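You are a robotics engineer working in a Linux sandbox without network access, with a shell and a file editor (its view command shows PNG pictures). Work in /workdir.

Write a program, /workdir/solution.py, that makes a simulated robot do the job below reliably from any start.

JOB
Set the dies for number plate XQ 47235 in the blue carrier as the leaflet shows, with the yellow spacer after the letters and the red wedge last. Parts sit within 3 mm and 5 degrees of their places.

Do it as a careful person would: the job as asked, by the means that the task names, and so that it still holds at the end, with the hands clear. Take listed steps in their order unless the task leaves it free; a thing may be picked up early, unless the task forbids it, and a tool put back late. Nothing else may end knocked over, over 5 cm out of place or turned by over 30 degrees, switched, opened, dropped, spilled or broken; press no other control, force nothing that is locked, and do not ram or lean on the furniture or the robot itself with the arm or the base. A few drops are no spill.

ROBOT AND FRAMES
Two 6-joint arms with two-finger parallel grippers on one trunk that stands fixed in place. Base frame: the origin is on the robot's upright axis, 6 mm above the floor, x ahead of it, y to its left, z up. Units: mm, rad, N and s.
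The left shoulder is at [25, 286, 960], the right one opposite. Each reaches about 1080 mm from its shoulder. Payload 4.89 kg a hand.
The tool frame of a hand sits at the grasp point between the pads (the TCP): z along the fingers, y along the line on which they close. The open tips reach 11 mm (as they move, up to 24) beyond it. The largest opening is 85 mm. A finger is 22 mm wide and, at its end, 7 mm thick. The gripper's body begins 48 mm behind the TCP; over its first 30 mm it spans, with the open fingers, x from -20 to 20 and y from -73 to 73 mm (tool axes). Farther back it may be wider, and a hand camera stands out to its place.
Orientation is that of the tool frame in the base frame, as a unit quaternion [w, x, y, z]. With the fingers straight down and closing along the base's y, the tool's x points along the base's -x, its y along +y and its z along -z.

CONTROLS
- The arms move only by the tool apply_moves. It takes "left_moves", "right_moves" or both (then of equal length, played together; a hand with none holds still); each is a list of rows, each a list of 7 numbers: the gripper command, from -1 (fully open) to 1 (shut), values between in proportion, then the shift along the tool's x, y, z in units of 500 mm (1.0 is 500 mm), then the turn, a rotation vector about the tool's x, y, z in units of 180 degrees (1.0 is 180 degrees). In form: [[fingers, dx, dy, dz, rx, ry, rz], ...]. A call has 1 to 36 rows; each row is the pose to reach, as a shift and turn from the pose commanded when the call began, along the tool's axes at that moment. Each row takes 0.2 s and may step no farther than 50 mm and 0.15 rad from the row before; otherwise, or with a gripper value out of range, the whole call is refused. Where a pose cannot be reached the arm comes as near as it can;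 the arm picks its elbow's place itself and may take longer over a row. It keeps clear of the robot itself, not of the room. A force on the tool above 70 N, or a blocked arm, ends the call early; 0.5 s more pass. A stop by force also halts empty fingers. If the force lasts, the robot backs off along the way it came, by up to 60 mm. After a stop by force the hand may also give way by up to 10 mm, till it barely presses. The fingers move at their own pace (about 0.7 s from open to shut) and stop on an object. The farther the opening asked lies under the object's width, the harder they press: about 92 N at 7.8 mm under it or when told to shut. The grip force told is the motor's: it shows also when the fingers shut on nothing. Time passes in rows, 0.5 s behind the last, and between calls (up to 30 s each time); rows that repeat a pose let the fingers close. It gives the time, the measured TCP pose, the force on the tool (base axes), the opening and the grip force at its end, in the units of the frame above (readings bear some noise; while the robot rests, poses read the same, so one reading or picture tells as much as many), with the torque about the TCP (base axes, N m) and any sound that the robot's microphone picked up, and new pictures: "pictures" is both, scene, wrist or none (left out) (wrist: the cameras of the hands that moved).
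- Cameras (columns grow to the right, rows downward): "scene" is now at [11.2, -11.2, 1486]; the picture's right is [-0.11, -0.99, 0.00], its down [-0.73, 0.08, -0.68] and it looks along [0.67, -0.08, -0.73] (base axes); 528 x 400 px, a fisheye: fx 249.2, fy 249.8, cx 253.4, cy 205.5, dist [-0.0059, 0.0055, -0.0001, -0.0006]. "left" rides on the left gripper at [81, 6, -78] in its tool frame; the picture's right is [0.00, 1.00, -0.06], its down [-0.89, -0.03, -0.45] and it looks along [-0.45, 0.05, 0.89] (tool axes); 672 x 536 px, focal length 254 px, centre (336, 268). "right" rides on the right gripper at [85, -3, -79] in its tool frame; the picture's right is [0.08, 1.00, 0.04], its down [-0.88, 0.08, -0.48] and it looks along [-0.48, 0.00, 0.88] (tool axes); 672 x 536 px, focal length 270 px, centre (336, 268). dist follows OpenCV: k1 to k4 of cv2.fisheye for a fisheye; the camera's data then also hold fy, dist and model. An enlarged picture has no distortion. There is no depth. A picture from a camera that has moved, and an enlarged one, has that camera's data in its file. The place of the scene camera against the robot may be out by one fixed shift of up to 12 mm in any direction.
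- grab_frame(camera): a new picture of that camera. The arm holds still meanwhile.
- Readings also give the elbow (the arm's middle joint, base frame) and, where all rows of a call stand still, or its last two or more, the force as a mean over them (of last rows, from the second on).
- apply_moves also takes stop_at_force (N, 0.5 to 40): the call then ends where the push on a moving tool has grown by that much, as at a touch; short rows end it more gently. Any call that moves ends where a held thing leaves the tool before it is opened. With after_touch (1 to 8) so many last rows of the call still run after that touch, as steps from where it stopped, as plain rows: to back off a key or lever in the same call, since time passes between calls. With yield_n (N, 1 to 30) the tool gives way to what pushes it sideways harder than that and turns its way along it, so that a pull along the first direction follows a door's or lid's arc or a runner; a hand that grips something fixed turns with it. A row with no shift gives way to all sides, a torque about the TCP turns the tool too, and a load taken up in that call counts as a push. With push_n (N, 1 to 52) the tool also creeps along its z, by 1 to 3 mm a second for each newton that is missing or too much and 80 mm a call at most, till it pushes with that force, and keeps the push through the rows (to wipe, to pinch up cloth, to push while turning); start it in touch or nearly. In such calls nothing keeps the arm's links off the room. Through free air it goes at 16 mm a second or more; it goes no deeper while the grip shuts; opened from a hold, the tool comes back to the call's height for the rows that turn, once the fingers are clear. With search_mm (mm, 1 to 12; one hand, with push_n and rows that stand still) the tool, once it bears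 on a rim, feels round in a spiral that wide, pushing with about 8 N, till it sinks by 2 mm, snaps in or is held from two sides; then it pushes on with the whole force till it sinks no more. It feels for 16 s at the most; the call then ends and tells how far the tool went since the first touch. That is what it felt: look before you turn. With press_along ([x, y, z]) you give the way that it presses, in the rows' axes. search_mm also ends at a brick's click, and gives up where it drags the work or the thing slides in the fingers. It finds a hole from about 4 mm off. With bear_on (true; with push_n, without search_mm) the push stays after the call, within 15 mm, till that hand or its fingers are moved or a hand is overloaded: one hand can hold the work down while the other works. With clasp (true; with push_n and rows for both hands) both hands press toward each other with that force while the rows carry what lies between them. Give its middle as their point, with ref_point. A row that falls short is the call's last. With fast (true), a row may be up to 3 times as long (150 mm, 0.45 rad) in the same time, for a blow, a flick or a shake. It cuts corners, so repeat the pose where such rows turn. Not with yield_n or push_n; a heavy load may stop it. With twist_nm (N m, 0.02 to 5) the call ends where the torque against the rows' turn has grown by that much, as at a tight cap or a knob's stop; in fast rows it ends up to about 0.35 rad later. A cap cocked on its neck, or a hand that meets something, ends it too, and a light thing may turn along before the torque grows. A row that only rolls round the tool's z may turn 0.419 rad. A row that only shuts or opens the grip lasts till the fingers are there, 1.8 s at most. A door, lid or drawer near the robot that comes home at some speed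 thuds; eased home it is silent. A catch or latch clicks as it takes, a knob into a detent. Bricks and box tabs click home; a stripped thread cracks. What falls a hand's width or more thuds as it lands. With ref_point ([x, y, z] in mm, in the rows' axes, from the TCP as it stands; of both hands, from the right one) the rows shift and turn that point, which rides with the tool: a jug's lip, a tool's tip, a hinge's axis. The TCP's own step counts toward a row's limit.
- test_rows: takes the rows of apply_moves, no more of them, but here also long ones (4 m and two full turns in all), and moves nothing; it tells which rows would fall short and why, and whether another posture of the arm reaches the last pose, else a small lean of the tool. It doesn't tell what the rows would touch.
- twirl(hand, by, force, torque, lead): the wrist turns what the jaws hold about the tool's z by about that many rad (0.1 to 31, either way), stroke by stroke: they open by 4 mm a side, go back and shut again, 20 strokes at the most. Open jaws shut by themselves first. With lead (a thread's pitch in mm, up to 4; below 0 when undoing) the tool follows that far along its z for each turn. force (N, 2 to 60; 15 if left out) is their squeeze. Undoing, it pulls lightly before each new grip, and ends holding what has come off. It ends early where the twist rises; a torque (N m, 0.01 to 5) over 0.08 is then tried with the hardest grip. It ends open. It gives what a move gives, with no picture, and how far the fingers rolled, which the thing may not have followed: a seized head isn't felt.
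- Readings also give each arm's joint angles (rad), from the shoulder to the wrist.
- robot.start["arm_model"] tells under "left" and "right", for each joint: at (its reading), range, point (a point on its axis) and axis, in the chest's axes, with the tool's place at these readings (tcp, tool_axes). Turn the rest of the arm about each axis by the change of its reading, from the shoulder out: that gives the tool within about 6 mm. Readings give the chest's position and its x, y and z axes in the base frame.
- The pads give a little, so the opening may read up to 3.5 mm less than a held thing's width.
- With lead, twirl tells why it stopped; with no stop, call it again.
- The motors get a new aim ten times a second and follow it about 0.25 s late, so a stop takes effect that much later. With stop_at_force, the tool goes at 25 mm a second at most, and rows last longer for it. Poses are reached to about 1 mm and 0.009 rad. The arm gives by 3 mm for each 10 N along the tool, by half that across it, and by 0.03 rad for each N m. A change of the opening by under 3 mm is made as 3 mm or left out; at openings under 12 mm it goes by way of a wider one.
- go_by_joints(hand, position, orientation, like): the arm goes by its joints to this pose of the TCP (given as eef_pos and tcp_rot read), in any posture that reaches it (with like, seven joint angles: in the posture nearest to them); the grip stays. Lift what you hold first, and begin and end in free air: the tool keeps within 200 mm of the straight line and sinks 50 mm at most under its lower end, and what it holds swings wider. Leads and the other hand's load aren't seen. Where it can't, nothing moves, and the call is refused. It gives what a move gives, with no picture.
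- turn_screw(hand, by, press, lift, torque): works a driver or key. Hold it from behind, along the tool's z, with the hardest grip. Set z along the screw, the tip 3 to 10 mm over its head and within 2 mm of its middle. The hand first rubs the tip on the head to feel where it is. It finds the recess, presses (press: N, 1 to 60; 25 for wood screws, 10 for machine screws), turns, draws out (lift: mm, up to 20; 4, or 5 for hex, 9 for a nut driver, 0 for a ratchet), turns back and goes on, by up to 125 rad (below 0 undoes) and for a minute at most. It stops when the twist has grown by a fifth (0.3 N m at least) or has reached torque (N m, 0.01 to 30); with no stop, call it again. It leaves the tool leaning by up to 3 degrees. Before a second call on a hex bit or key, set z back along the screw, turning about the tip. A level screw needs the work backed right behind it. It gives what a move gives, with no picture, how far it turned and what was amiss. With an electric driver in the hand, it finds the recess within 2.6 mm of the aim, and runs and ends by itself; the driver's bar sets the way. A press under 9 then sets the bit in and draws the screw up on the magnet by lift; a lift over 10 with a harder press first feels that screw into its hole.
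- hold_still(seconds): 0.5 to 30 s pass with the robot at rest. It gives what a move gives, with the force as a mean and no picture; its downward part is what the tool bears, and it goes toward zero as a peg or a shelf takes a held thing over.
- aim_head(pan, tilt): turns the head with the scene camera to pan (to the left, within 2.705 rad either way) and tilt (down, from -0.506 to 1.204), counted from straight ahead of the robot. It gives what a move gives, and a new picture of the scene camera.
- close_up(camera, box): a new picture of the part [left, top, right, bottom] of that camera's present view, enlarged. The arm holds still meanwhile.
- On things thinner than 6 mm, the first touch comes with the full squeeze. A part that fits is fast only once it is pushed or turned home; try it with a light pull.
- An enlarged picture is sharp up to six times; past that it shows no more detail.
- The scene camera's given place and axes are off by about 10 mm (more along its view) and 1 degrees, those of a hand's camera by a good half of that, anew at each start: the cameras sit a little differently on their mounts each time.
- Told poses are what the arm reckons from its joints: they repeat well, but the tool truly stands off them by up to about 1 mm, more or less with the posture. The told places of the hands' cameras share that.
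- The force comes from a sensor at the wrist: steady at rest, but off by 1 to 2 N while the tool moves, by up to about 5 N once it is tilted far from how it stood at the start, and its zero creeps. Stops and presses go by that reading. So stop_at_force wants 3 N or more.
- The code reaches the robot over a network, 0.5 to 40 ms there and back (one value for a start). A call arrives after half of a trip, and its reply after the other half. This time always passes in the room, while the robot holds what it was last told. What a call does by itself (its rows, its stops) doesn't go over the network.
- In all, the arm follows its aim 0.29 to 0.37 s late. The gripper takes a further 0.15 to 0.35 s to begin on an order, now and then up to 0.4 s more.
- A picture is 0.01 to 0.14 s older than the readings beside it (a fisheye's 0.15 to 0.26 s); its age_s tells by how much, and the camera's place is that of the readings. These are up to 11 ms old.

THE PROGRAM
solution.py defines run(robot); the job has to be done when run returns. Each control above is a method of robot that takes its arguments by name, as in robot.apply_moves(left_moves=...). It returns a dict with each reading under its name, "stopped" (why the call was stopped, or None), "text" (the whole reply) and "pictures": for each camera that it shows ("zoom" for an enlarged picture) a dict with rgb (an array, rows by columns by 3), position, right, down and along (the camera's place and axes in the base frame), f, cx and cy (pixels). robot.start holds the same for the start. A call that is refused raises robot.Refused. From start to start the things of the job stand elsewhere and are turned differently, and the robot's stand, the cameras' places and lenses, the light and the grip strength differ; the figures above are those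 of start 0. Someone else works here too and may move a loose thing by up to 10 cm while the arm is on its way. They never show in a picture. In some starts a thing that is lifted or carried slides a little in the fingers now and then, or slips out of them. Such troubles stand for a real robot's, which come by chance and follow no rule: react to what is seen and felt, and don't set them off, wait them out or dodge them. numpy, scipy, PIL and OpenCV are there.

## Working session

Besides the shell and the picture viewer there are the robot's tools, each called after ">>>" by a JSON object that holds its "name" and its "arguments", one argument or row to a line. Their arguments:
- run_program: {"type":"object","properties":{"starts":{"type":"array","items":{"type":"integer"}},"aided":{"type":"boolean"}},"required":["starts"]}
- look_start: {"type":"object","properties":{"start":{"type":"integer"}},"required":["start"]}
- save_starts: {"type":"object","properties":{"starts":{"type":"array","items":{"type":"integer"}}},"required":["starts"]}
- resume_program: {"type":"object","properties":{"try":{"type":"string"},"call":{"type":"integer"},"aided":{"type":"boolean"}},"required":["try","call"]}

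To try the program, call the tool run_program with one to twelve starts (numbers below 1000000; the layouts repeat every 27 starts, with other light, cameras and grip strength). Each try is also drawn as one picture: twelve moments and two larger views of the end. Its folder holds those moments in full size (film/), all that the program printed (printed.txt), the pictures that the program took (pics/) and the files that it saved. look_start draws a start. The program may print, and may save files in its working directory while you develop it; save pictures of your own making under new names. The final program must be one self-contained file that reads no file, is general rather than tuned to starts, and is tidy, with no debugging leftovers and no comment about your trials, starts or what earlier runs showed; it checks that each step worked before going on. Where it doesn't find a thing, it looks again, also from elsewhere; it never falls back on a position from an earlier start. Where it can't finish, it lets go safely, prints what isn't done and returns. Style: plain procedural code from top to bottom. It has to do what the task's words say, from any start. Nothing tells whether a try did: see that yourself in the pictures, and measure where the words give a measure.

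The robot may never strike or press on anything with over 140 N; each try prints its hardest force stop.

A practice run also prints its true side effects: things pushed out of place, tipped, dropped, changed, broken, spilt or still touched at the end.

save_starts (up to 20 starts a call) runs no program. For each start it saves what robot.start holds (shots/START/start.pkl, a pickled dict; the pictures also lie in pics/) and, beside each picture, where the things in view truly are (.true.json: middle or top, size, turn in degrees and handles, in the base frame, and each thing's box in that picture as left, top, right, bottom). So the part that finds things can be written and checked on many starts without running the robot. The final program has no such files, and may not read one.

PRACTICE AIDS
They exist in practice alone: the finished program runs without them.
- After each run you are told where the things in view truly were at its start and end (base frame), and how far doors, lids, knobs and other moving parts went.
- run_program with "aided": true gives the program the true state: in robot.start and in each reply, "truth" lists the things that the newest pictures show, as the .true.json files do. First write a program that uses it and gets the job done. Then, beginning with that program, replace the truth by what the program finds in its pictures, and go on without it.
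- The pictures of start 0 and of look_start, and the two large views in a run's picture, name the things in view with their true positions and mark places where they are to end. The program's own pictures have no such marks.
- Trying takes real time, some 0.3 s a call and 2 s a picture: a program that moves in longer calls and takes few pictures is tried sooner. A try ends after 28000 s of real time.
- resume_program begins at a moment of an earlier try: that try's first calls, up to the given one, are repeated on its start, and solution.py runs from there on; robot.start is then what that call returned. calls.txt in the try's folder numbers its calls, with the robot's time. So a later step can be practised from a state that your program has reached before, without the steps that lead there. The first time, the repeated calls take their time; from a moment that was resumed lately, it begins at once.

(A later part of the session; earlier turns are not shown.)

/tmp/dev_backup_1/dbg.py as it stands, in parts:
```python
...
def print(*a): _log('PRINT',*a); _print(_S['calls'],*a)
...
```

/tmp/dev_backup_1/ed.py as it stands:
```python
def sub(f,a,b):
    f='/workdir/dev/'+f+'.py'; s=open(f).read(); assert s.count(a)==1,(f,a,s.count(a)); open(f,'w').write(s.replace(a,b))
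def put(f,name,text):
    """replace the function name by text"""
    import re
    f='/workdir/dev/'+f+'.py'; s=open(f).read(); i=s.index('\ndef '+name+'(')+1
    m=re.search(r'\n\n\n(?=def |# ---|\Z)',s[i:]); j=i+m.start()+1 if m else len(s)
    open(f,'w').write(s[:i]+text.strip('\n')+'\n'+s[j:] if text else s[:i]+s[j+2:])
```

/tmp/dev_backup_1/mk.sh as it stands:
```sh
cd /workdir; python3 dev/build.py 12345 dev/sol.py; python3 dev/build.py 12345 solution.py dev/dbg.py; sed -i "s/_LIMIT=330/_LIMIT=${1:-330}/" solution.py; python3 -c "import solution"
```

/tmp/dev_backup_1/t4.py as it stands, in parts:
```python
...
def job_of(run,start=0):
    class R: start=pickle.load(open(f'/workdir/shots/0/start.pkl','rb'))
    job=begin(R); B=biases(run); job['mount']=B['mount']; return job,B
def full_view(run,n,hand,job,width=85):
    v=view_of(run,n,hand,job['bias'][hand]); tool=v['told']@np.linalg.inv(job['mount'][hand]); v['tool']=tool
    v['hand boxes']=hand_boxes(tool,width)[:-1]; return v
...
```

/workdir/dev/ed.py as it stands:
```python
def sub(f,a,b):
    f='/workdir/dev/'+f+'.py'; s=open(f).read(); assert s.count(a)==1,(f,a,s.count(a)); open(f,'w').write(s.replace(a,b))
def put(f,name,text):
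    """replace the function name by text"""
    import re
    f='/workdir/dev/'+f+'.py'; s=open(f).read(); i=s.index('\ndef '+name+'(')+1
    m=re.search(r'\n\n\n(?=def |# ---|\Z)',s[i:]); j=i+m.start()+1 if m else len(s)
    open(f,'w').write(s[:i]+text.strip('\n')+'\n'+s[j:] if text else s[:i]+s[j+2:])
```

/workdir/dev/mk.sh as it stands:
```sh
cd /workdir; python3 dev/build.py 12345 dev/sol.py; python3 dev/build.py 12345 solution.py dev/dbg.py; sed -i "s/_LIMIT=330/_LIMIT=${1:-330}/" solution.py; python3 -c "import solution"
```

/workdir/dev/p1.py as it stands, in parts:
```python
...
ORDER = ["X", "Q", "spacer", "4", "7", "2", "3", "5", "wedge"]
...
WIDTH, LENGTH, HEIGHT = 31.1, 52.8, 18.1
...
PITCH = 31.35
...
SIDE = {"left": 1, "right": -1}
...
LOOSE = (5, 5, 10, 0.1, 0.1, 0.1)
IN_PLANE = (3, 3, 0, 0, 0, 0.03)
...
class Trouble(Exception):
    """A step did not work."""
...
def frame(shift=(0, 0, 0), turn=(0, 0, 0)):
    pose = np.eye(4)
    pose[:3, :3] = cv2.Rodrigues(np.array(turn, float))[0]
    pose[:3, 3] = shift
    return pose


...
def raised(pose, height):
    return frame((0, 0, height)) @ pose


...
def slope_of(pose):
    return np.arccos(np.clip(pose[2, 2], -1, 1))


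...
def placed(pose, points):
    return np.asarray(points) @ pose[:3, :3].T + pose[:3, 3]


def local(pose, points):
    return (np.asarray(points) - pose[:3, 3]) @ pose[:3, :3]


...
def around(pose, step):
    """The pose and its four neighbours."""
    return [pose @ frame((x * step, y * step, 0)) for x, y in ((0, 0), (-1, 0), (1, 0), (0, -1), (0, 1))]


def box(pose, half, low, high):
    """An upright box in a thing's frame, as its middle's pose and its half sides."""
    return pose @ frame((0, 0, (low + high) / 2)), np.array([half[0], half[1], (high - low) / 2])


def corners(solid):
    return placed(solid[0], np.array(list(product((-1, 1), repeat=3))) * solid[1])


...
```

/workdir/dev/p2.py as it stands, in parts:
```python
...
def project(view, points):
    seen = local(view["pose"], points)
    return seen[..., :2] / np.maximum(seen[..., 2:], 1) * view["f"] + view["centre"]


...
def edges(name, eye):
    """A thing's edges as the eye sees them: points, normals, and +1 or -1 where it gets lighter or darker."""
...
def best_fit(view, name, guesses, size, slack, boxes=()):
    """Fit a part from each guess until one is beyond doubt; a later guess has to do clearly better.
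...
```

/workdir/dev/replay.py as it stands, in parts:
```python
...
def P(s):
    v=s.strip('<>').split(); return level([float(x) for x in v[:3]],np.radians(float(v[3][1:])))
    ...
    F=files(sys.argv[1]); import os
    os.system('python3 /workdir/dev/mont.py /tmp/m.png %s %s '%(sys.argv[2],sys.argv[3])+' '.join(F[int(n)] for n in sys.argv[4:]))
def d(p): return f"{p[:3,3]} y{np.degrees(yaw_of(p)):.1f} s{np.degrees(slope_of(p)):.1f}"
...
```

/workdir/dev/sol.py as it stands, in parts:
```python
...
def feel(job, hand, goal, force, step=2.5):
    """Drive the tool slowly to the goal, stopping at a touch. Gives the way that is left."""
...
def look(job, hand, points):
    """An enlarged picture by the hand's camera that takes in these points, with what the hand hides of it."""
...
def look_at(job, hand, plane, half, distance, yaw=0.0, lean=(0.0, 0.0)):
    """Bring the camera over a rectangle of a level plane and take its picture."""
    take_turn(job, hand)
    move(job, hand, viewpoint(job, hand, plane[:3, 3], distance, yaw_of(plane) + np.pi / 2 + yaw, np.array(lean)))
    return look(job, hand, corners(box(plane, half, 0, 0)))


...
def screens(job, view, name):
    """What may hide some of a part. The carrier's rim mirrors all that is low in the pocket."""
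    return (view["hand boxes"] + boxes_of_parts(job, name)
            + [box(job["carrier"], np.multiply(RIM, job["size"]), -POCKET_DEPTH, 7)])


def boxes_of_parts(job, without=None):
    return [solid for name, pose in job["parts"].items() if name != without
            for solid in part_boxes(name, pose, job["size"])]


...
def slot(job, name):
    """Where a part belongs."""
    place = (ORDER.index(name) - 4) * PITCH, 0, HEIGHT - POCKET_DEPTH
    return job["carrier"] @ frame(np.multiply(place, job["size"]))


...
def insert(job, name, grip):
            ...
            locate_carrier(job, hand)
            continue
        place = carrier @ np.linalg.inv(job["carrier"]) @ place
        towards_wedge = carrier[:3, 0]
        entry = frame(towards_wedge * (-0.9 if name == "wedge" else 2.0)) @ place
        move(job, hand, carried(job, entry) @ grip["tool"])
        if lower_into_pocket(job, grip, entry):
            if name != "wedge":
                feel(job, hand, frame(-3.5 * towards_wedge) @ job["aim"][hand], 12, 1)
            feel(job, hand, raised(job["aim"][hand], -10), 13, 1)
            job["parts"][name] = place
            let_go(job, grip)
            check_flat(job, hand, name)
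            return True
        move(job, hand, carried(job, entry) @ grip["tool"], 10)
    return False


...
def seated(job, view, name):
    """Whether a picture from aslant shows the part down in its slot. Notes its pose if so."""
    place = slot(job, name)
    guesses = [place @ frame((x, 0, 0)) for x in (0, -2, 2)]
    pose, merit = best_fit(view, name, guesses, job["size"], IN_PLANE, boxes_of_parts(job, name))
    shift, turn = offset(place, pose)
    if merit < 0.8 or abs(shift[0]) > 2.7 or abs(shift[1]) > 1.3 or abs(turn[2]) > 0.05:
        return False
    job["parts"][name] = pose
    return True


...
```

```bash
cd /workdir && cat > /tmp/e.py <<'EOF'
from ed import *
put('p5','check_flat','''
def lies_flat(job, view, name):
    place = job["parts"][name]
    pose, merit = best_fit(view, name, around(place, 1.5), job["size"], LOOSE, screens(job, view, name))
    return merit > 0.75 and slope_of(pose) < np.radians(3.5) and pose[2, 3] < place[2, 3] + 1.5


def check_flat(job, hand, name):
    """See that the part which was just let go lies on the pocket's floor: along the row, in doubt also across it."""
    place, half = slot(job, name), (35, 45)
    if not (lies_flat(job, look(job, hand, corners(box(place, half, 0, 0))), name)
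            or lies_flat(job, look_at(job, hand, place, half, 170, 0.0, (0.2, 0)), name)):
        raise Trouble(f"{name} does not lie flat in its slot")
''')
sub('p5','''                feel(job, hand, frame(-3.5 * towards_wedge) @ job["aim"][hand], 12, 1)
            feel(job, hand, raised(job["aim"][hand], -10), 13, 1)
''','''                gap = 3.5 + (PITCH - WIDTH) * ORDER.index(name)
                feel(job, hand, frame(-gap * towards_wedge) @ job["aim"][hand], 12, 1)
            feel(job, hand, raised(job["aim"][hand], -12), 20, 1)
''')
sub('p5','''    guesses = [place @ frame((x, 0, 0)) for x in (0, -2, 2)]
    pose, merit = best_fit(view, name, guesses, job["size"], IN_PLANE, boxes_of_parts(job, name))
''','''    pose, merit = best_fit(view, name, around(place, 2)[:3], job["size"], IN_PLANE, screens(job, view, name))
''')
EOF
PYTHONPATH=dev python3 /tmp/e.py && bash dev/mk.sh 700
```

```text
(no output)
```

>>> {"name": "run_program", "arguments": {
  "starts": [17,30,32,34,38,39,40,41,42,43,44,45],
  "aided": true
}}

```text
start 17: the program ran to its end; ended at 564 s after 284 calls; force stops 0; side effects: none; picture: runs/025_start17/film.png
truly, at the start (base frame, mm): letter x die middle [725.0, -45.0, 752.0], turned 178.0 degrees; letter q die middle [903.0, -103.0, 752.0], turned 132.0 degrees; seal spacer middle [933.0, 328.0, 750.0], turned -82.0 degrees; figure four die middle [954.0, 233.0, 752.0], turned 84.0 degrees; figure seven die middle [726.0, 87.0, 752.0], turned 9.0 degrees; figure two die middle [849.0, -374.0, 752.0], turned 15.0 degrees; figure three die middle [787.0, -289.0, 752.0], turned -127.0 degrees; figure five die middle [698.0, -232.0, 752.0], turned -116.0 degrees; locking wedge middle [916.0, 57.0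, 759.0], turned -60.0 degrees; letter k die middle [781.0, 196.0, 752.0], turned -94.0 degrees; figure eight die middle [829.0, -239.0, 752.0], turned -94.0 degrees; die carrier middle [808.0, -22.0, 751.0], turned -94.0 degrees
truly, at the end (base frame, mm): letter x die middle [818.0, 110.0, 765.0], turned -94.0 degrees; letter q die middle [815.0, 77.0, 765.0], turned -94.0 degrees; seal spacer middle [813.0, 45.0, 764.0], turned 86.0 degrees; figure four die middle [810.0, 12.0, 765.0], turned -94.0 degrees; figure seven die middle [808.0, -20.0, 765.0], turned -94.0 degrees; figure two die middle [806.0, -53.0, 765.0], turned -94.0 degrees; figure three die middle [803.0, -85.0, 765.0], turned -94.0 degrees; figure five die middle [801.0, -118.0, 765.0], turned -94.0 degrees; locking wedge middle [798.0, -152.0, 773.0], turned -95.0 degrees
134 Trying again: the left hand did not get through: stopped in row 7 (left hand): the held thing left the tool; the commanded pose is now the measured one.
202 Trying again: 3 is not where it was.
212 Trying again: the right hand did not get through: stopped in row 6 (right hand): the held thing left the tool; the commanded pose is now the measured one.
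260 Trying again: the left hand did not get through: stopped in row 3 (left hand): the held thing left the tool; the commanded pose is now the measured one.
284 All nine parts sit in their slots.
284 real 561 s

start 30: the program ran to its end; ended at 530 s after 266 calls; force stops 0; side effects: none; picture: runs/025_start30/film.png
truly, at the start (base frame, mm): letter x die middle [948.0, 297.0, 748.0], turned 24.0 degrees; letter q die middle [1031.0, -46.0, 748.0], turned 175.0 degrees; seal spacer middle [903.0, -132.0, 746.0], turned -57.0 degrees; figure four die middle [800.0, -67.0, 748.0], turned 152.0 degrees; figure seven die middle [832.0, -169.0, 748.0], turned 173.0 degrees; figure two die middle [941.0, 509.0, 748.0], turned -84.0 degrees; figure three die middle [827.0, 498.0, 748.0], turned -9.0 degrees; figure five die middle [746.0, 590.0, 743.0], turned 106.0 degrees; locking wedge middle [994.0, 41.0, 754.0], turned -58.0 degrees; letter k die middle [795.0, 374.0, 748.0], turned -83.0 degrees; figure eight die middle [927.0, -59.0, 748.0], turned -83.0 degrees; figure one die middle [873.0, 384.0, 748.0], turned -83.0 degrees
truly, at the end (base frame, mm): letter x die middle [848.0, 288.0, 761.0], turned -83.0 degrees; letter q die middle [852.0, 256.0, 761.0], turned -83.0 degrees; seal spacer middle [856.0, 224.0, 760.0], turned 97.0 degrees; figure four die middle [860.0, 192.0, 761.0], turned -83.0 degrees; figure seven die middle [864.0, 160.0, 761.0], turned -83.0 degrees; figure two die middle [868.0, 128.0, 761.0], turned -83.0 degrees; figure three die middle [872.0, 96.0, 761.0], turned -83.0 degrees; figure five die middle [876.0, 64.0, 761.0], turned -83.0 degrees; locking wedge middle [880.0, 30.0, 768.0],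 turned -83.0 degrees; letter k die middle [796.0, 375.0, 748.0], turned -83.0 degrees
266 All nine parts sit in their slots.
266 real 516 s

start 32: the program ran to its end; ended at 433 s after 222 calls; force stops 0; side effects: none; picture: runs/025_start32/film.png
truly, at the start (base frame, mm): letter x die middle [918.0, -429.0, 746.0], turned 57.0 degrees; letter q die middle [741.0, 353.0, 750.0], turned 55.0 degrees; seal spacer middle [919.0, -169.0, 749.0], turned 127.0 degrees; figure four die middle [917.0, 137.0, 750.0], turned -108.0 degrees; figure seven die middle [727.0, -233.0, 750.0], turned 145.0 degrees; figure two die middle [819.0, 314.0, 750.0], turned 94.0 degrees; figure three die middle [927.0, 348.0, 750.0], turned -113.0 degrees; figure five die middle [923.0, -3.0, 750.0], turned -66.0 degrees; locking wedge middle [914.0, -339.0, 757.0], turned -79.0 degrees; letter k die middle [747.0, 218.0, 750.0], turned -86.0 degrees; die carrier middle [806.0, 5.0, 750.0], turned -86.0 degrees; figure one die middle [831.0, 224.0, 750.0], turned -86.0 degrees; die pan middle [836.0, 7.0, 742.0], turned -86.0 degrees
truly, at the end (base frame, mm): letter x die middle [798.0, 129.0, 763.0], turned -86.0 degrees; letter q die middle [800.0, 98.0, 763.0], turned -86.0 degrees; seal spacer middle [802.0, 68.0, 762.0], turned 94.0 degrees; figure four die middle [804.0, 37.0, 763.0], turned -86.0 degrees; figure seven die middle [806.0, 7.0, 763.0], turned -86.0 degrees; figure two die middle [809.0, -24.0, 763.0], turned -86.0 degrees; figure three die middle [811.0, -54.0, 763.0], turned -86.0 degrees; figure five die middle [812.0, -85.0, 763.0], turned -86.0 degrees; locking wedge middle [815.0, -117.0, 770.0], turned 94.0 degrees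; letter k die middle [747.0, 219.0, 750.0], turned -86.0 degrees
222 All nine parts sit in their slots.
222 real 438 s

start 34: the program ran to its end; ended at 460 s after 238 calls; force stops 0; side effects: none; picture: runs/025_start34/film.png
truly, at the start (base frame, mm): letter x die middle [664.0, 373.0, 758.0], turned -80.0 degrees; letter q die middle [755.0, 438.0, 758.0], turned 125.0 degrees; seal spacer middle [713.0, -220.0, 757.0], turned -46.0 degrees; figure four die middle [892.0, 274.0, 758.0], turned 4.0 degrees; figure seven die middle [897.0, 67.0, 758.0], turned 69.0 degrees; figure two die middle [712.0, -375.0, 753.0], turned 91.0 degrees; figure three die middle [812.0, 398.0, 758.0], turned 4.0 degrees; figure five die middle [871.0, -52.0, 758.0], turned -163.0 degrees; locking wedge middle [967.0, -381.0, 760.0], turned -32.0 degrees; letter k die middle [702.0, 315.0, 758.0], turned -85.0 degrees; figure one die middle [786.0, 322.0, 758.0], turned -85.0 degrees; figure eight die middle [824.0, -115.0, 758.0], turned -85.0 degrees; die carrier middle [765.0, 100.0, 758.0], turned -85.0 degrees; die pan middle [795.0, 102.0, 749.0], turned -85.0 degrees
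truly, at the end (base frame, mm): letter x die middle [754.0, 231.0, 772.0], turned -85.0 degrees; letter q die middle [757.0, 199.0, 772.0], turned -85.0 degrees; seal spacer middle [760.0, 166.0, 770.0], turned 95.0 degrees; figure four die middle [763.0, 134.0, 772.0], turned -85.0 degrees; figure seven die middle [766.0, 101.0, 772.0], turned -85.0 degrees; figure two die middle [769.0, 69.0, 772.0], turned -85.0 degrees; figure three die middle [771.0, 36.0, 772.0], turned -85.0 degrees; figure five die middle [774.0, 4.0, 772.0], turned -85.0 degrees; locking wedge middle [777.0, -30.0, 779.0], turned 95.0 degrees; letter k die middle [702.0, 315.0, 758.0], turned -85.0 degrees; figure one die middle [786.0, 322.0, 758.0], turned -85.0 degrees
80 Trying again: spacer is not where it was.
158 Trying again: the right hand did not get through: stopped in row 11 (right hand): the held thing left the tool; the commanded pose is now the measured one.
238 All nine parts sit in their slots.
238 real 462 s

start 38: the program ran to its end; ended at 437 s after 230 calls; force stops 0; side effects: none; picture: runs/025_start38/film.png
truly, at the start (base frame, mm): letter x die middle [869.0, 275.0, 752.0], turned -26.0 degrees; letter q die middle [721.0, -304.0, 752.0], turned 165.0 degrees; seal spacer middle [883.0, -71.0, 751.0], turned -87.0 degrees; figure four die middle [715.0, -395.0, 748.0], turned 80.0 degrees; figure seven die middle [757.0, 406.0, 752.0], turned -99.0 degrees; figure two die middle [712.0, -175.0, 752.0], turned 15.0 degrees; figure three die middle [893.0, 176.0, 752.0], turned 12.0 degrees; figure five die middle [895.0, 66.0, 752.0], turned -60.0 degrees; locking wedge middle [929.0, -293.0, 759.0], turned 32.0 degrees; letter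 k die middle [723.0, 257.0, 752.0], turned -87.0 degrees; figure one die middle [802.0, 261.0, 752.0], turned -87.0 degrees; figure eight die middle [824.0, -173.0, 752.0], turned -87.0 degrees; die carrier middle [776.0, 42.0, 752.0], turned -87.0 degrees; die pan middle [804.0, 44.0, 744.0], turned -87.0 degrees
truly, at the end (base frame, mm): letter x die middle [770.0, 166.0, 765.0], turned -87.0 degrees; letter q die middle [772.0, 135.0, 765.0], turned -87.0 degrees; seal spacer middle [773.0, 105.0, 764.0], turned 93.0 degrees; figure four die middle [775.0, 74.0, 765.0], turned -87.0 degrees; figure seven die middle [776.0, 44.0, 765.0], turned -87.0 degrees; figure two die middle [778.0, 13.0, 765.0], turned -87.0 degrees; figure three die middle [779.0, -17.0, 765.0], turned -87.0 degrees; figure five die middle [781.0, -48.0, 765.0], turned -87.0 degrees; locking wedge middle [782.0, -80.0, 772.0], turned -87.0 degrees; letter k die middle [723.0, 257.0, 752.0], turned -87.0 degrees; figure one die middle [802.0, 261.0, 752.0], turned -87.0 degrees
106 Trying again: the right hand did not get through: stopped in row 8 (right hand): the held thing left the tool; the commanded pose is now the measured one.
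207 Trying again: wedge is not where it was.
230 All nine parts sit in their slots.
230 real 442 s

start 39: the program ran to its end; ended at 388 s after 207 calls; force stops 0; side effects: none; picture: runs/025_start39/film.png
truly, at the start (base frame, mm): letter x die middle [695.0, -104.0, 760.0], turned 11.0 degrees; letter q die middle [699.0, 311.0, 760.0], turned 48.0 degrees; seal spacer middle [795.0, 384.0, 759.0], turned -93.0 degrees; figure four die middle [768.0, -450.0, 756.0], turned 30.0 degrees; figure seven die middle [902.0, -60.0, 760.0], turned 92.0 degrees; figure two die middle [838.0, 302.0, 760.0], turned 69.0 degrees; figure three die middle [904.0, 136.0, 760.0], turned 138.0 degrees; figure five die middle [922.0, -297.0, 760.0], turned 14.0 degrees; locking wedge middle [920.0, -202.0, 767.0], turned 119.0 degrees; letter k die middle [736.0, 238.0, 760.0], turned -86.0 degrees; figure one die middle [815.0, 243.0, 760.0], turned -86.0 degrees; figure eight die middle [843.0, -199.0, 760.0], turned -86.0 degrees
truly, at the end (base frame, mm): letter x die middle [784.0, 146.0, 774.0], turned -86.0 degrees; letter q die middle [786.0, 115.0, 774.0], turned -86.0 degrees; seal spacer middle [788.0, 84.0, 772.0], turned -86.0 degrees; figure four die middle [790.0, 52.0, 774.0], turned -86.0 degrees; figure seven die middle [792.0, 21.0, 774.0], turned -86.0 degrees; figure two die middle [794.0, -11.0, 774.0], turned -86.0 degrees; figure three die middle [795.0, -42.0, 774.0], turned -86.0 degrees; figure five die middle [798.0, -73.0, 774.0], turned -86.0 degrees; locking wedge middle [800.0, -106.0, 781.0], turned -87.0 degrees; letter k die middle [736.0, 238.0, 760.0], turned -86.0 degrees
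207 All nine parts sit in their slots.
207 real 416 s

start 40: the program ran to its end; ended at 417 s after 214 calls; force stops 0; side effects: none; picture: runs/025_start40/film.png
truly, at the start (base frame, mm): letter x die middle [643.0, -349.0, 747.0], turned -35.0 degrees; letter q die middle [671.0, 17.0, 747.0], turned -75.0 degrees; seal spacer middle [910.0, 153.0, 745.0], turned -62.0 degrees; figure four die middle [889.0, -132.0, 747.0], turned -111.0 degrees; figure seven die middle [644.0, -195.0, 747.0], turned 83.0 degrees; figure two die middle [812.0, 311.0, 747.0], turned 78.0 degrees; figure three die middle [845.0, -191.0, 747.0], turned -75.0 degrees; figure five die middle [732.0, -315.0, 747.0], turned -107.0 degrees; locking wedge middle [908.0, 257.0, 754.0], turned -63.0 degrees; letter k die middle [743.0, 189.0, 747.0], turned -96.0 degrees; figure one die middle [823.0, 181.0, 747.0], turned -96.0 degrees; die carrier middle [763.0, -37.0, 746.0], turned -96.0 degrees; die pan middle [792.0, -39.0, 737.0], turned -96.0 degrees; figure eight die middle [779.0, -262.0, 747.0], turned -96.0 degrees
truly, at the end (base frame, mm): letter x die middle [777.0, 93.0, 760.0], turned -96.0 degrees; letter q die middle [774.0, 61.0, 760.0], turned -96.0 degrees; seal spacer middle [770.0, 29.0, 759.0], turned -96.0 degrees; figure four die middle [767.0, -3.0, 760.0], turned -96.0 degrees; figure seven die middle [764.0, -35.0, 760.0], turned -96.0 degrees; figure two die middle [761.0, -67.0, 760.0], turned -96.0 degrees; figure three die middle [757.0, -99.0, 760.0], turned -96.0 degrees; figure five die middle [754.0, -131.0, 760.0], turned -96.0 degrees; locking wedge middle [751.0, -165.0, 767.0], turned 84.0 degrees; figure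 eight die middle [779.0, -262.0, 747.0], turned -96.0 degrees; letter k die middle [743.0, 190.0, 747.0], turned -96.0 degrees
175 Trying again: 5 is not where it was.
214 All nine parts sit in their slots.
214 real 434 s

start 41: the program ran to its end; ended at 503 s after 268 calls; force stops 0; side effects: none; picture: runs/025_start41/film.png
truly, at the start (base frame, mm): letter x die middle [928.0, -369.0, 756.0], turned -13.0 degrees; letter q die middle [700.0, -4.0, 756.0], turned 163.0 degrees; seal spacer middle [764.0, -312.0, 755.0], turned -94.0 degrees; figure four die middle [816.0, -392.0, 756.0], turned -142.0 degrees; figure seven die middle [717.0, 324.0, 756.0], turned -15.0 degrees; figure two die middle [899.0, 128.0, 756.0], turned -49.0 degrees; figure three die middle [906.0, 207.0, 756.0], turned -65.0 degrees; figure five die middle [909.0, 444.0, 751.0], turned 129.0 degrees; locking wedge middle [933.0, -215.0, 763.0], turned -115.0 degrees; figure eight die middle [858.0, -251.0, 756.0], turned -85.0 degrees; letter k die middle [739.0, 184.0, 756.0], turned -85.0 degrees; figure one die middle [819.0, 191.0, 756.0], turned -85.0 degrees; die carrier middle [801.0, -33.0, 756.0], turned -85.0 degrees; die pan middle [829.0, -31.0, 747.0], turned -85.0 degrees
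truly, at the end (base frame, mm): letter x die middle [790.0, 99.0, 770.0], turned -85.0 degrees; letter q die middle [792.0, 66.0, 770.0], turned -85.0 degrees; seal spacer middle [795.0, 34.0, 769.0], turned 95.0 degrees; figure four die middle [798.0, 1.0, 770.0], turned -85.0 degrees; figure seven die middle [801.0, -32.0, 770.0], turned -85.0 degrees; figure two die middle [804.0, -65.0, 770.0], turned -85.0 degrees; figure three die middle [807.0, -97.0, 770.0], turned -85.0 degrees; figure five die middle [810.0, -130.0, 770.0], turned -85.0 degrees; locking wedge middle [813.0, -165.0, 777.0], turned -85.0 degrees; letter k die middle [739.0, 184.0, 756.0], turned -85.0 degrees
45 Trying again: the right hand did not get through: stopped in row 4 (right hand): the held thing left the tool; the commanded pose is now the measured one.
57 Trying again: the right hand did not get through: stopped in row 5 (right hand): the held thing left the tool; the commanded pose is now the measured one.
152 Trying again: the right hand did not get through: stopped in row 4 (right hand): the held thing left the tool; the commanded pose is now the measured one.
268 All nine parts sit in their slots.
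268 real 487 s

start 42: the program ran to its end; ended at 490 s after 245 calls; force stops 0; side effects: none; picture: runs/025_start42/film.png
truly, at the start (base frame, mm): letter x die middle [745.0, 90.0, 765.0], turned 143.0 degrees; letter q die middle [952.0, -19.0, 765.0], turned -130.0 degrees; seal spacer middle [922.0, -233.0, 763.0], turned 63.0 degrees; figure four die middle [807.0, 397.0, 765.0], turned 13.0 degrees; figure seven die middle [779.0, -290.0, 765.0], turned -55.0 degrees; figure two die middle [847.0, -414.0, 760.0], turned 132.0 degrees; figure three die middle [968.0, 250.0, 765.0], turned -67.0 degrees; figure five die middle [793.0, -194.0, 765.0], turned 32.0 degrees; locking wedge middle [959.0, 416.0, 771.0], turned 135.0 degrees; figure eight die middle [893.0, -163.0, 765.0], turned -88.0 degrees; letter k die middle [796.0, 284.0, 765.0], turned -88.0 degrees; figure one die middle [878.0, 286.0, 765.0], turned -88.0 degrees; die carrier middle [847.0, 60.0, 764.0], turned -88.0 degrees; die pan middle [876.0, 61.0, 756.0], turned -88.0 degrees
truly, at the end (base frame, mm): letter x die middle [843.0, 184.0, 778.0], turned -88.0 degrees; letter q die middle [844.0, 153.0, 778.0], turned -88.0 degrees; seal spacer middle [845.0, 123.0, 776.0], turned 92.0 degrees; figure four die middle [846.0, 92.0, 778.0], turned -88.0 degrees; figure seven die middle [847.0, 62.0, 778.0], turned -88.0 degrees; figure two die middle [849.0, 31.0, 778.0], turned -88.0 degrees; figure three die middle [849.0, 1.0, 778.0], turned -88.0 degrees; figure five die middle [851.0, -30.0, 778.0], turned -88.0 degrees; locking wedge middle [852.0, -62.0, 784.0], turned 92.0 degrees; letter k die middle [796.0, 284.0, 765.0], turned -88.0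 degrees
156 Trying again: the right hand did not get through: stopped in row 12 (right hand): the held thing left the tool; the commanded pose is now the measured one.
182 Trying again: 3 is not where it was.
224 Trying again: wedge is not where it was.
245 All nine parts sit in their slots.
245 real 487 s

start 43: the program ran to its end; ended at 536 s after 264 calls; force stops 0; side effects: none; picture: runs/025_start43/film.png
truly, at the start (base frame, mm): letter x die middle [961.0, -236.0, 759.0], turned -159.0 degrees; letter q die middle [837.0, 417.0, 754.0], turned -42.0 degrees; seal spacer middle [779.0, -289.0, 758.0], turned 127.0 degrees; figure four die middle [939.0, -408.0, 759.0], turned -124.0 degrees; figure seven die middle [787.0, -386.0, 759.0], turned 132.0 degrees; figure two die middle [771.0, -435.0, 759.0], turned 53.0 degrees; figure three die middle [871.0, 304.0, 759.0], turned 143.0 degrees; figure five die middle [925.0, 220.0, 759.0], turned -95.0 degrees; locking wedge middle [954.0, 23.0, 766.0], turned -128.0 degrees; letter k die middle [789.0, 162.0, 759.0], turned -86.0 degrees; figure one die middle [871.0, 168.0, 759.0], turned -86.0 degrees; die carrier middle [848.0, -54.0, 759.0], turned -86.0 degrees; figure eight die middle [902.0, -271.0, 759.0], turned -86.0 degrees; die pan middle [877.0, -52.0, 750.0], turned -86.0 degrees
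truly, at the end (base frame, mm): letter x die middle [839.0, 74.0, 773.0], turned -86.0 degrees; letter q die middle [841.0, 43.0, 773.0], turned -86.0 degrees; seal spacer middle [844.0, 11.0, 771.0], turned -86.0 degrees; figure four die middle [846.0, -21.0, 773.0], turned -86.0 degrees; figure seven die middle [848.0, -53.0, 773.0], turned -86.0 degrees; figure two die middle [850.0, -85.0, 773.0], turned -86.0 degrees; figure three die middle [852.0, -116.0, 773.0], turned -86.0 degrees; figure five die middle [855.0, -148.0, 773.0], turned -86.0 degrees; locking wedge middle [857.0, -181.0, 779.0], turned -86.0 degrees
264 All nine parts sit in their slots.
264 real 521 s

start 44: the program ran to its end; ended at 433 s after 224 calls; force stops 0; side effects: none; picture: runs/025_start44/film.png
truly, at the start (base frame, mm): letter x die middle [725.0, -45.0, 752.0], turned 178.0 degrees; letter q die middle [903.0, -103.0, 752.0], turned 132.0 degrees; seal spacer middle [933.0, 328.0, 750.0], turned -82.0 degrees; figure four die middle [954.0, 233.0, 752.0], turned 84.0 degrees; figure seven die middle [726.0, 87.0, 752.0], turned 9.0 degrees; figure two die middle [849.0, -374.0, 752.0], turned 15.0 degrees; figure three die middle [787.0, -289.0, 752.0], turned -127.0 degrees; figure five die middle [698.0, -232.0, 752.0], turned -116.0 degrees; locking wedge middle [916.0, 57.0, 759.0], turned -60.0 degrees; letter k die middle [781.0, 196.0, 752.0], turned -94.0 degrees; figure eight die middle [829.0, -239.0, 752.0], turned -94.0 degrees; figure one die middle [861.0, 190.0, 752.0], turned -94.0 degrees
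truly, at the end (base frame, mm): letter x die middle [817.0, 110.0, 765.0], turned -94.0 degrees; letter q die middle [815.0, 77.0, 765.0], turned -94.0 degrees; seal spacer middle [813.0, 45.0, 764.0], turned 86.0 degrees; figure four die middle [810.0, 12.0, 765.0], turned -94.0 degrees; figure seven die middle [808.0, -20.0, 765.0], turned -94.0 degrees; figure two die middle [806.0, -53.0, 765.0], turned -94.0 degrees; figure three die middle [803.0, -85.0, 765.0], turned -94.0 degrees; figure five die middle [801.0, -118.0, 765.0], turned -94.0 degrees; locking wedge middle [798.0, -151.0, 772.0], turned 86.0 degrees
224 All nine parts sit in their slots.
224 real 445 s

start 45: the program ran to its end; ended at 454 s after 236 calls; force stops 0; side effects: none; picture: runs/025_start45/film.png
truly, at the start (base frame, mm): letter x die middle [829.0, -200.0, 747.0], turned 57.0 degrees; letter q die middle [947.0, -227.0, 747.0], turned 89.0 degrees; seal spacer middle [946.0, -160.0, 746.0], turned -44.0 degrees; figure four die middle [924.0, 183.0, 747.0], turned -64.0 degrees; figure seven die middle [929.0, 330.0, 747.0], turned -33.0 degrees; figure two die middle [931.0, 31.0, 747.0], turned -176.0 degrees; figure three die middle [960.0, 590.0, 742.0], turned -57.0 degrees; figure five die middle [781.0, -269.0, 747.0], turned -71.0 degrees; locking wedge middle [901.0, 472.0, 754.0], turned -67.0 degrees; letter k die middle [764.0, 316.0, 747.0], turned -87.0 degrees; figure one die middle [849.0, 320.0, 747.0], turned -87.0 degrees; figure eight die middle [871.0, -105.0, 747.0], turned -87.0 degrees
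truly, at the end (base frame, mm): letter x die middle [814.0, 234.0, 760.0], turned -87.0 degrees; letter q die middle [816.0, 202.0, 760.0], turned -87.0 degrees; seal spacer middle [817.0, 170.0, 759.0], turned 93.0 degrees; figure four die middle [819.0, 139.0, 760.0], turned -87.0 degrees; figure seven die middle [821.0, 107.0, 760.0], turned -87.0 degrees; figure two die middle [822.0, 76.0, 760.0], turned -87.0 degrees; figure three die middle [824.0, 44.0, 760.0], turned -87.0 degrees; figure five die middle [826.0, 12.0, 760.0], turned -87.0 degrees; locking wedge middle [827.0, -20.0, 767.0], turned -87.0 degrees; letter k die middle [765.0, 316.0, 747.0], turned -87.0 degrees
236 All nine parts sit in their slots.
236 real 452 s
```

```bash
cd /workdir/dev && python3 ev.py 025; grep -c "check_flat" ../runs/025*/log.txt | tr '\n' ' '; echo; for f in ../runs/025*/log.txt; do grep -A3 "check_flat .* wedge" $f | grep best_fit | cut -c1-120; done
```

```text
025_start17 flat: slope<3.1 merit>0.94 dz -1.3..0.5 | seat x -2.1..0.6 y 0.0..0.9 | carrier>0.98 F6 | moved: 
025_start30 flat: slope<1.2 merit>0.94 dz -2.1..-1.1 | seat x -2.6..0.1 y -0.8..0.3 | carrier>0.98 F20 | moved: 
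025_start32 flat: slope<0.5 merit>0.86 dz -1.3..-0.0 | seat x -2.0..-0.2 y -0.2..0.7 | carrier>0.94 F20 | moved: 
025_start34 flat: slope<0.4 merit>0.89 dz -1.2..-0.1 | seat x -2.3..0.1 y -0.2..0.6 | carrier>0.97 F19 | moved: 
025_start38 flat: slope<0.7 merit>0.94 dz -0.9..-0.1 | seat x -2.0..-0.1 y -0.5..0.5 | carrier>0.97 F20 | moved: 
025_start39 flat: slope<0.3 merit>0.87 dz -1.9..-0.9 | seat x -2.2..0.1 y -0.5..0.6 | carrier>0.97 F18 | moved: 
025_start40 flat: slope<0.7 merit>0.91 dz -2.1..-0.7 | seat x -2.3..0.3 y -0.5..0.9 | carrier>0.96 F19 | moved: 
025_start41 flat: slope<1.5 merit>0.94 dz -1.1..-0.1 | seat x -2.3..9.0 y -0.7..9.0 | carrier>0.95 F17 | moved: 
025_start42 flat: slope<0.6 merit>0.94 dz -1.8..-0.6 | seat x -2.0..0.2 y -0.6..0.5 | carrier>0.98 F17 | moved: 
025_start43 flat: slope<0.5 merit>0.96 dz -1.3..-0.1 | seat x -2.1..0.1 y -0.4..0.5 | carrier>0.99 F21 | moved: 
025_start44 flat: slope<0.7 merit>0.84 dz -2.0..-0.8 | seat x -2.0..0.5 y -0.2..0.7 | carrier>0.98 F20 | moved: 
025_start45 flat: slope<0.6 merit>0.92 dz -1.9..-1.2 | seat x -2.0..0.9 y -0.2..0.7 | carrier>0.92 F17 | moved: 
../runs/025_start17/log.txt:9 ../runs/025_start30/log.txt:9 ../runs/025_start32/log.txt:9 ../runs/025_start34/log.txt:9 ../runs/025_start38/log.txt:9 ../runs/025_start39/log.txt:9 ../runs/025_start40/log.txt:9 ../runs/025_start41/log.txt:10 ../runs/025_start42/log.txt:9 ../runs/025_start43/log.txt:9 ../runs/025_start44/log.txt:9 ../runs/025_start45/log.txt:9 
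280   best_fit -> (<798.8 -151.4 772.9 y-94.6 s0.8> 0.94) wedge view#280 moved [-1.3  0.3 -0.7]
263   best_fit -> (<879.7 29.8 767.7 y-83.2 s0.2> 0.99) wedge view#263 moved [-0.6  0.8 -2. ]
219   best_fit -> (<813.9 -116.5 769.1 y93.5 s0.3> 0.86) wedge view#219 moved [ 1.1 -0.1 -1.3]
235   best_fit -> (<776.4 -30.2 778.5 y94.7 s0.3> 0.89) wedge view#235 moved [ 1.4  0.  -1.2]
226   best_fit -> (<782.1 -79.0 771.6 y-87.1 s0.7> 0.96) wedge view#226 moved [-1.6  0.1 -0.9]
204   best_fit -> (<799.7 -105.0 779.5 y93.3 s0.2> 0.87) wedge view#204 moved [ 1.5 -0.2 -1.9]
211   best_fit -> (<750.8 -163.8 765.9 y84.2 s0.4> 0.92) wedge view#211 moved [ 1.4 -0.1 -2.1]
265   best_fit -> (<813.6 -164.5 776.9 y94.6 s1.5> 0.94) wedge view#265 moved [ 1.3 -0.5 -1.1]
242   best_fit -> (<851.3 -62.0 783.1 y-87.9 s0.4> 0.98) wedge view#242 moved [-1.1  0.1 -1.8]
261   best_fit -> (<856.2 -180.7 778.6 y93.8 s0.5> 0.97) wedge view#261 moved [ 1.1  0.  -1.3]
221   best_fit -> (<797.6 -151.1 770.6 y85.7 s0.2> 0.84) wedge view#221 moved [ 0.6 -0.2 -2. ]
233   best_fit -> (<827.2 -20.5 766.5 y-86.9 s0.6> 0.99) wedge view#233 moved [-0.7  0.1 -1.9]
```

View /workdir/runs/025_start41/film.png

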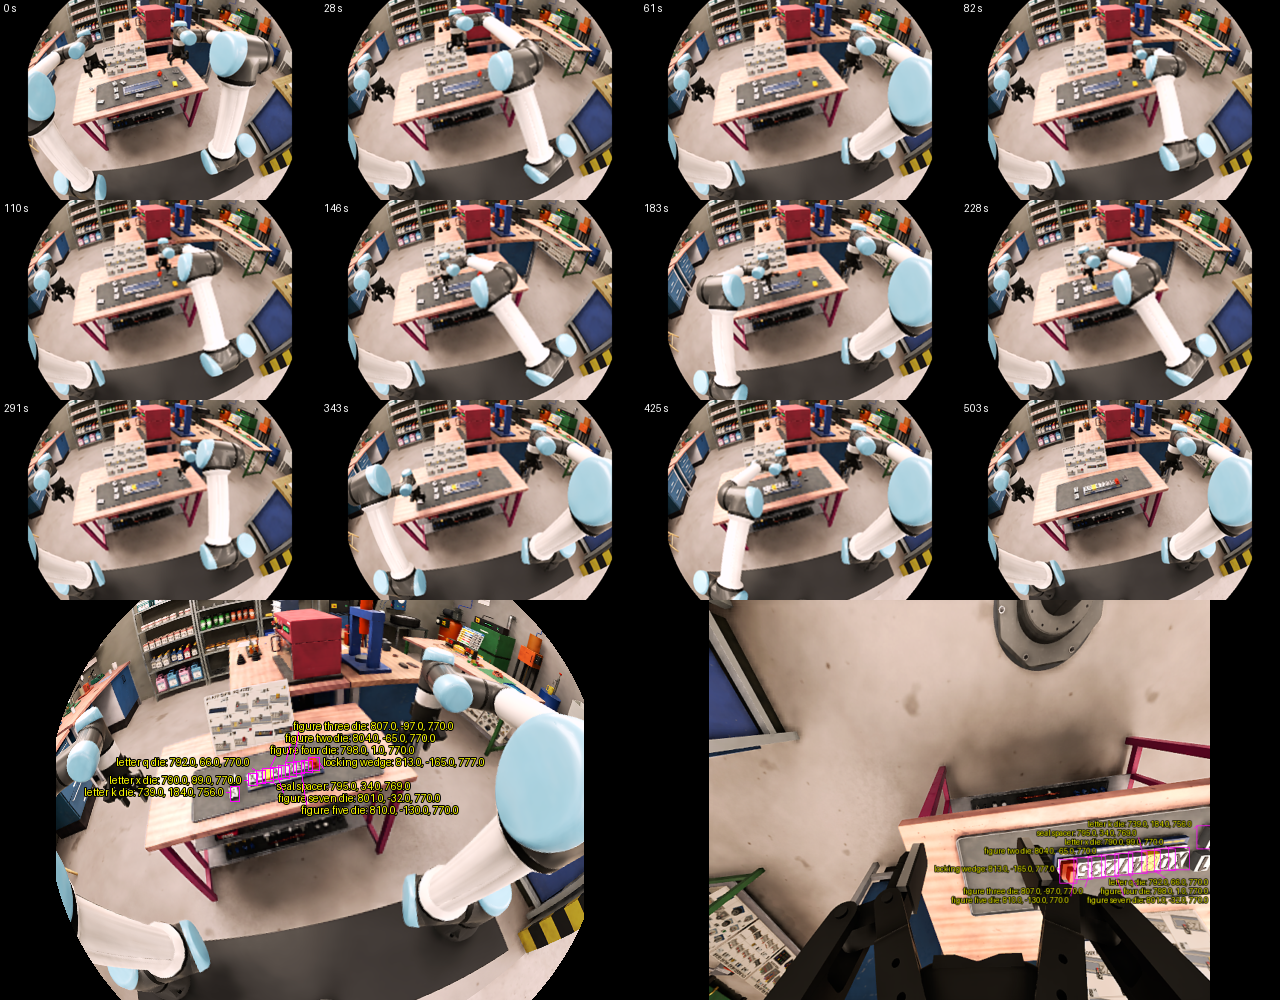

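```bash
cd /workdir && grep -n "seated.*False" -B28 -A32 runs/025_start41/log.txt | cut -c1-190; grep -h "s3.1>" runs/025_start17/log.txt
```

```text
152-106  best_fit -> (<764.6 -312.4 763.9 y-93.6 s0.0> 1.00) spacer view#106 moved [ 0.   0.  -0.1]
153-106 = -> True 
154-106 pick  spacer {right w56 m6.5 tilt-0.0 tcp[ 0.   0.  10.2]}
155-108  feel  right <764.6 -312.4 774.0 y86.4 s180.0> -> 0.88 at <764.6 -313.1 773.5 y86.4 s179.9> F[0.2, 0.0, 0.0] w69.5/0 
156-109  set_fingers  right 45.84 -> None at <764.5 -313.1 773.7 y86.4 s179.9> F[0.2, -0.1, -0.2] w55.6/86 
157-110     TRUTH seal spacer [765.0, -312.0, 767.0] -94.0 0 [757.0, 776.0] 
158-111     TRUTH seal spacer [764.0, -312.0, 801.0] -94.0 0 [792.0, 811.0] 
159-111 insert  spacer {right w56 m6.5 tilt-0.0 tcp[ 0.   0.  10.2]}
160-112     TRUTH seal spacer [787.0, 0.0, 794.0] 64.0 4 [783.0, 805.0] 
161-113     TRUTH seal spacer [792.0, 63.0, 795.0] 95.0 5 [784.0, 805.0] 
162-114   best_fit -> (<792.5 63.0 803.6 y94.9 s4.5> 0.94) spacer view#114 moved [-1.6  0.1 -6.9]
163-114  measure_held  spacer {right w56 m6.5 tilt-4.1 tcp[ 2.8 -0.1 16.9]} -> (view#114 <792.5 63.0 803.6 y94.9 s4.5>) {right w56 m6.5 tilt-4.1 tcp[ 2.8 -0.1 16.9]}
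164-114  fit -> (<801.3 -37.7 766.1 y-85.0 s0.0> 0.99) carrier view#114 moved [3.9 0.  0. ]
165-115     TRUTH seal spacer [796.0, 26.0, 801.0] 95.0 0 [791.0, 811.0] 
166-116      TRUTH seal spacer [796.0, 26.0, 770.0] 95.0 0 [761.0, 780.0] 
167-116  feel  right <795.6 29.2 796.5 y-84.9 s175.9> -> 0.42 at <795.5 28.9 796.2 y-85.0 s175.7> F[0.6, -0.1, -0.1] w55.6/86 
168-117      TRUTH seal spacer [796.0, 30.0, 771.0] 95.0 0 [761.0, 780.0] 
169-117  feel  right <795.3 33.2 796.5 y-84.9 s175.9> -> 0.53 at <795.7 32.9 796.6 y-85.0 s175.7> F[-0.6, -0.7, -0.1] w55.6/86 
170-118      TRUTH seal spacer [796.0, 30.0, 769.0] 95.0 0 [759.0, 778.0] 
171-118  feel  right <795.3 33.2 784.5 y-84.9 s175.9> -> 10.02 at <795.3 33.3 794.5 y-85.0 s175.8> F[0.0, -0.4, 1.8] w55.6/86 stopped in row 12 (right hand): the force on the tool changed by
172-119  set_fingers  right 63.84 -> None at <795.3 32.5 794.6 y-85.0 s175.8> F[0.5, -0.2, 0.4] w64.4/0 
173-120  check_flat  right spacer
174-121   best_fit -> (<795.3 30.1 777.0 y95.0 s0.4> 1.00) spacer view#121 moved [ 1.7  0.1 -1. ]
175-121 = -> True 
176-121 inspect  right (X Q spacer)
177-123  fit -> (<801.6 -33.3 766.1 y-84.9 s0.0> 1.00) carrier view#123 moved [-0.4  0.7  0. ]
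178-123  seated  view#123 X -> True [-0.   0.3  0. ]
179-123  seated  view#123 Q -> True [-0.3  0.2  0. ]
180:123  seated  view#123 spacer -> False 
181-123  search_part  spacer ([795.7  32.7 778. ])
182-126   find_parts view#126 <795.7 32.7 764.2 y-84.9 s0.0> (130 130) -> Q<792.7 66.0 776.5 y-84.8 s0.0> X<789.9 99.2 775.3 y-84.8 s0.0> spacer<795.4 28.9 777.9 y-84.9 s0.0> 2<899.2 128.5 7
183-126 plan  spacer -> ({left w56 m6.5 tilt-0.0 tcp[ 0.   0.  10.2]} None) 
184-126 examine  spacer {left w56 m6.5 tilt-0.0 tcp[ 0.   0.  10.2]}
185-128  best_fit -> (<795.6 28.8 777.7 y-85.0 s0.2> 1.00) spacer view#128 moved [ 0.2  0.2 -0.2]
186-128  best_fit -> (<795.6 28.8 777.7 y-84.9 s0.0> 1.00) spacer view#128 moved [ 0. -0. -0.]
187-128 = -> True 
188-128 pick  spacer {left w56 m6.5 tilt-0.0 tcp[ 0.   0.  10.2]}
189-130  feel  left <795.6 28.8 787.8 y95.1 s180.0> -> 0.65 at <796.2 28.7 787.9 y94.8 s179.8> F[0.0, -0.1, -0.1] w69.5/0 
190-131  set_fingers  left 45.84 -> None at <796.0 28.7 788.2 y94.8 s179.9> F[-0.9, 0.0, 0.7] w55.6/86 
191-132     TRUTH seal spacer [796.0, 29.0, 780.0] 95.0 0 [771.0, 790.0] 
192-133     TRUTH seal spacer [796.0, 29.0, 801.0] 95.0 0 [792.0, 811.0] 
193-133 insert  spacer {left w56 m6.5 tilt-0.0 tcp[ 0.   0.  10.2]}
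194-134     TRUTH seal spacer [798.0, 1.0, 801.0] 96.0 0 [792.0, 811.0] 
195-135   best_fit -> (<798.3 1.2 810.5 y-84.4 s0.1> 0.95) spacer view#135 moved [-0.1 -0.   0. ]
196-135  measure_held  spacer {left w56 m6.5 tilt0.0 tcp[ 0.1  0.  10.2]} -> (view#135 <798.3 1.2 810.5 y-84.4 s0.1>) {left w56 m6.5 tilt0.0 tcp[ 0.1  0.  10.2]}
197-135  fit -> (<801.0 -33.4 766.1 y-84.9 s0.0> 1.00) carrier view#135 moved [ 0.  -0.6  0. ]
198-136     TRUTH seal spacer [795.0, 31.0, 801.0] 95.0 0 [791.0, 810.0] 
199-137      TRUTH seal spacer [796.0, 31.0, 770.0] 95.0 0 [761.0, 780.0] 
200-137  feel  left <795.3 30.6 789.7 y94.7 s179.9> -> 0.43 at <795.7 30.8 789.8 y94.8 s179.9> F[-0.5, 0.1, -0.5] w55.6/86 
201-138      TRUTH seal spacer [795.0, 33.0, 771.0] 95.0 0 [761.0, 780.0] 
202-138  feel  left <795.0 34.6 789.7 y94.7 s179.9> -> 1.26 at <795.1 33.4 790.1 y94.8 s179.7> F[0.0, -3.3, -1.0] w55.6/85 
203-139      TRUTH seal spacer [796.0, 34.0, 769.0] 95.0 0 [759.0, 778.0] 
204-139  feel  left <795.0 34.6 777.7 y94.7 s179.9> -> 10.64 at <795.5 33.0 788.2 y94.8 s179.7> F[-0.5, -3.2, 0.4] w55.6/86 stopped in row 12 (left hand): the force on the tool changed by as
205-140  set_fingers  left 63.84 -> None at <794.8 34.8 788.0 y94.8 s179.7> F[-0.4, -0.1, -0.4] w64.4/0 
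206-141  check_flat  left spacer
207-142   best_fit -> (<794.8 33.2 777.5 y-84.9 s0.0> 1.00) spacer view#142 moved [-0.5 -0.3 -0.5]
208-142 = -> True 
209-142 inspect  left (X Q spacer)
210-144  fit -> (<801.2 -33.8 766.1 y-84.9 s0.0> 1.00) carrier view#144 moved [ 0.4 -0.4  0. ]
211-144  seated  view#144 X -> True [-0.4  0.6  0. ]
212-144  seated  view#144 Q -> True [-0.7  0.1  0. ]
179   best_fit -> (<808.4 -19.7 773.4 y-94.6 s3.1> 0.96) 7 view#179 moved [-2.2  0.4 -0.2]
```

```bash
cd /workdir/dev && cat > /tmp/c.py <<'EOF'
from t4 import *
A=[]
for f in sorted(glob.glob('/workdir/runs/02[045]*/log.txt')):
    prev=''
    for l in open(f):
        m=re.search(r'fit -> \((<.*>) ([\d.]+)\) carrier view#(\d+) moved \[(.*)\]',l)
        if m and 'measure_held' in prev:
            mv=[float(x) for x in m[4].split()]; A.append(mv[:2])
            if abs(mv[0])>1.5 or abs(mv[1])>1.5: print(f.split('/')[-2],prev.split()[2:4],m[3],mv,m[2])
        prev=l
A=np.array(A); print(len(A),np.percentile(np.abs(A),(50,90,99),axis=0))
job,B=job_of('25_41'); job['size'],job['carrier']=B['size'],B['carrier']; job['bias']={h:B[h] for h in SIDE}
v=full_view('25_41',114,'right',job,55)
img=np.uint8(v['rgb'])[...,::-1].copy(); img=cv2.resize(img,None,fx=1.6,fy=1.6); p=P('<801.3 -37.7 766.1 y-85.0>')
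for q in project(v,placed(p,edges('carrier',local(p,v['pose'][:3,3])/B['size'])[0]*B['size'])): cv2.circle(img,tuple(np.int32(q*1.6)),2,(0,255,0),-1)
cv2.imwrite('/tmp/m.png',img)
EOF
PYTHONPATH=$PYTHONPATH:. python3 /tmp/c.py
```

```text
020_start17 ['5', '{right'] 260 [-0.0, -2.4, 0.0] 0.95
020_start17 ['wedge', '{left'] 285 [-1.6, -0.8, 0.0] 1.00
020_start17 ['wedge', '{right'] 312 [-0.0, -2.2, 0.0] 0.93
024_start12 ['2', '{left'] 163 [-2.1, 0.1, 0.0] 0.99
025_start41 ['spacer', '{right'] 114 [3.9, 0.0, 0.0] 0.99
332 [[0.   0.4 ]
 [0.4  0.9 ]
 [1.24 1.37]]
```

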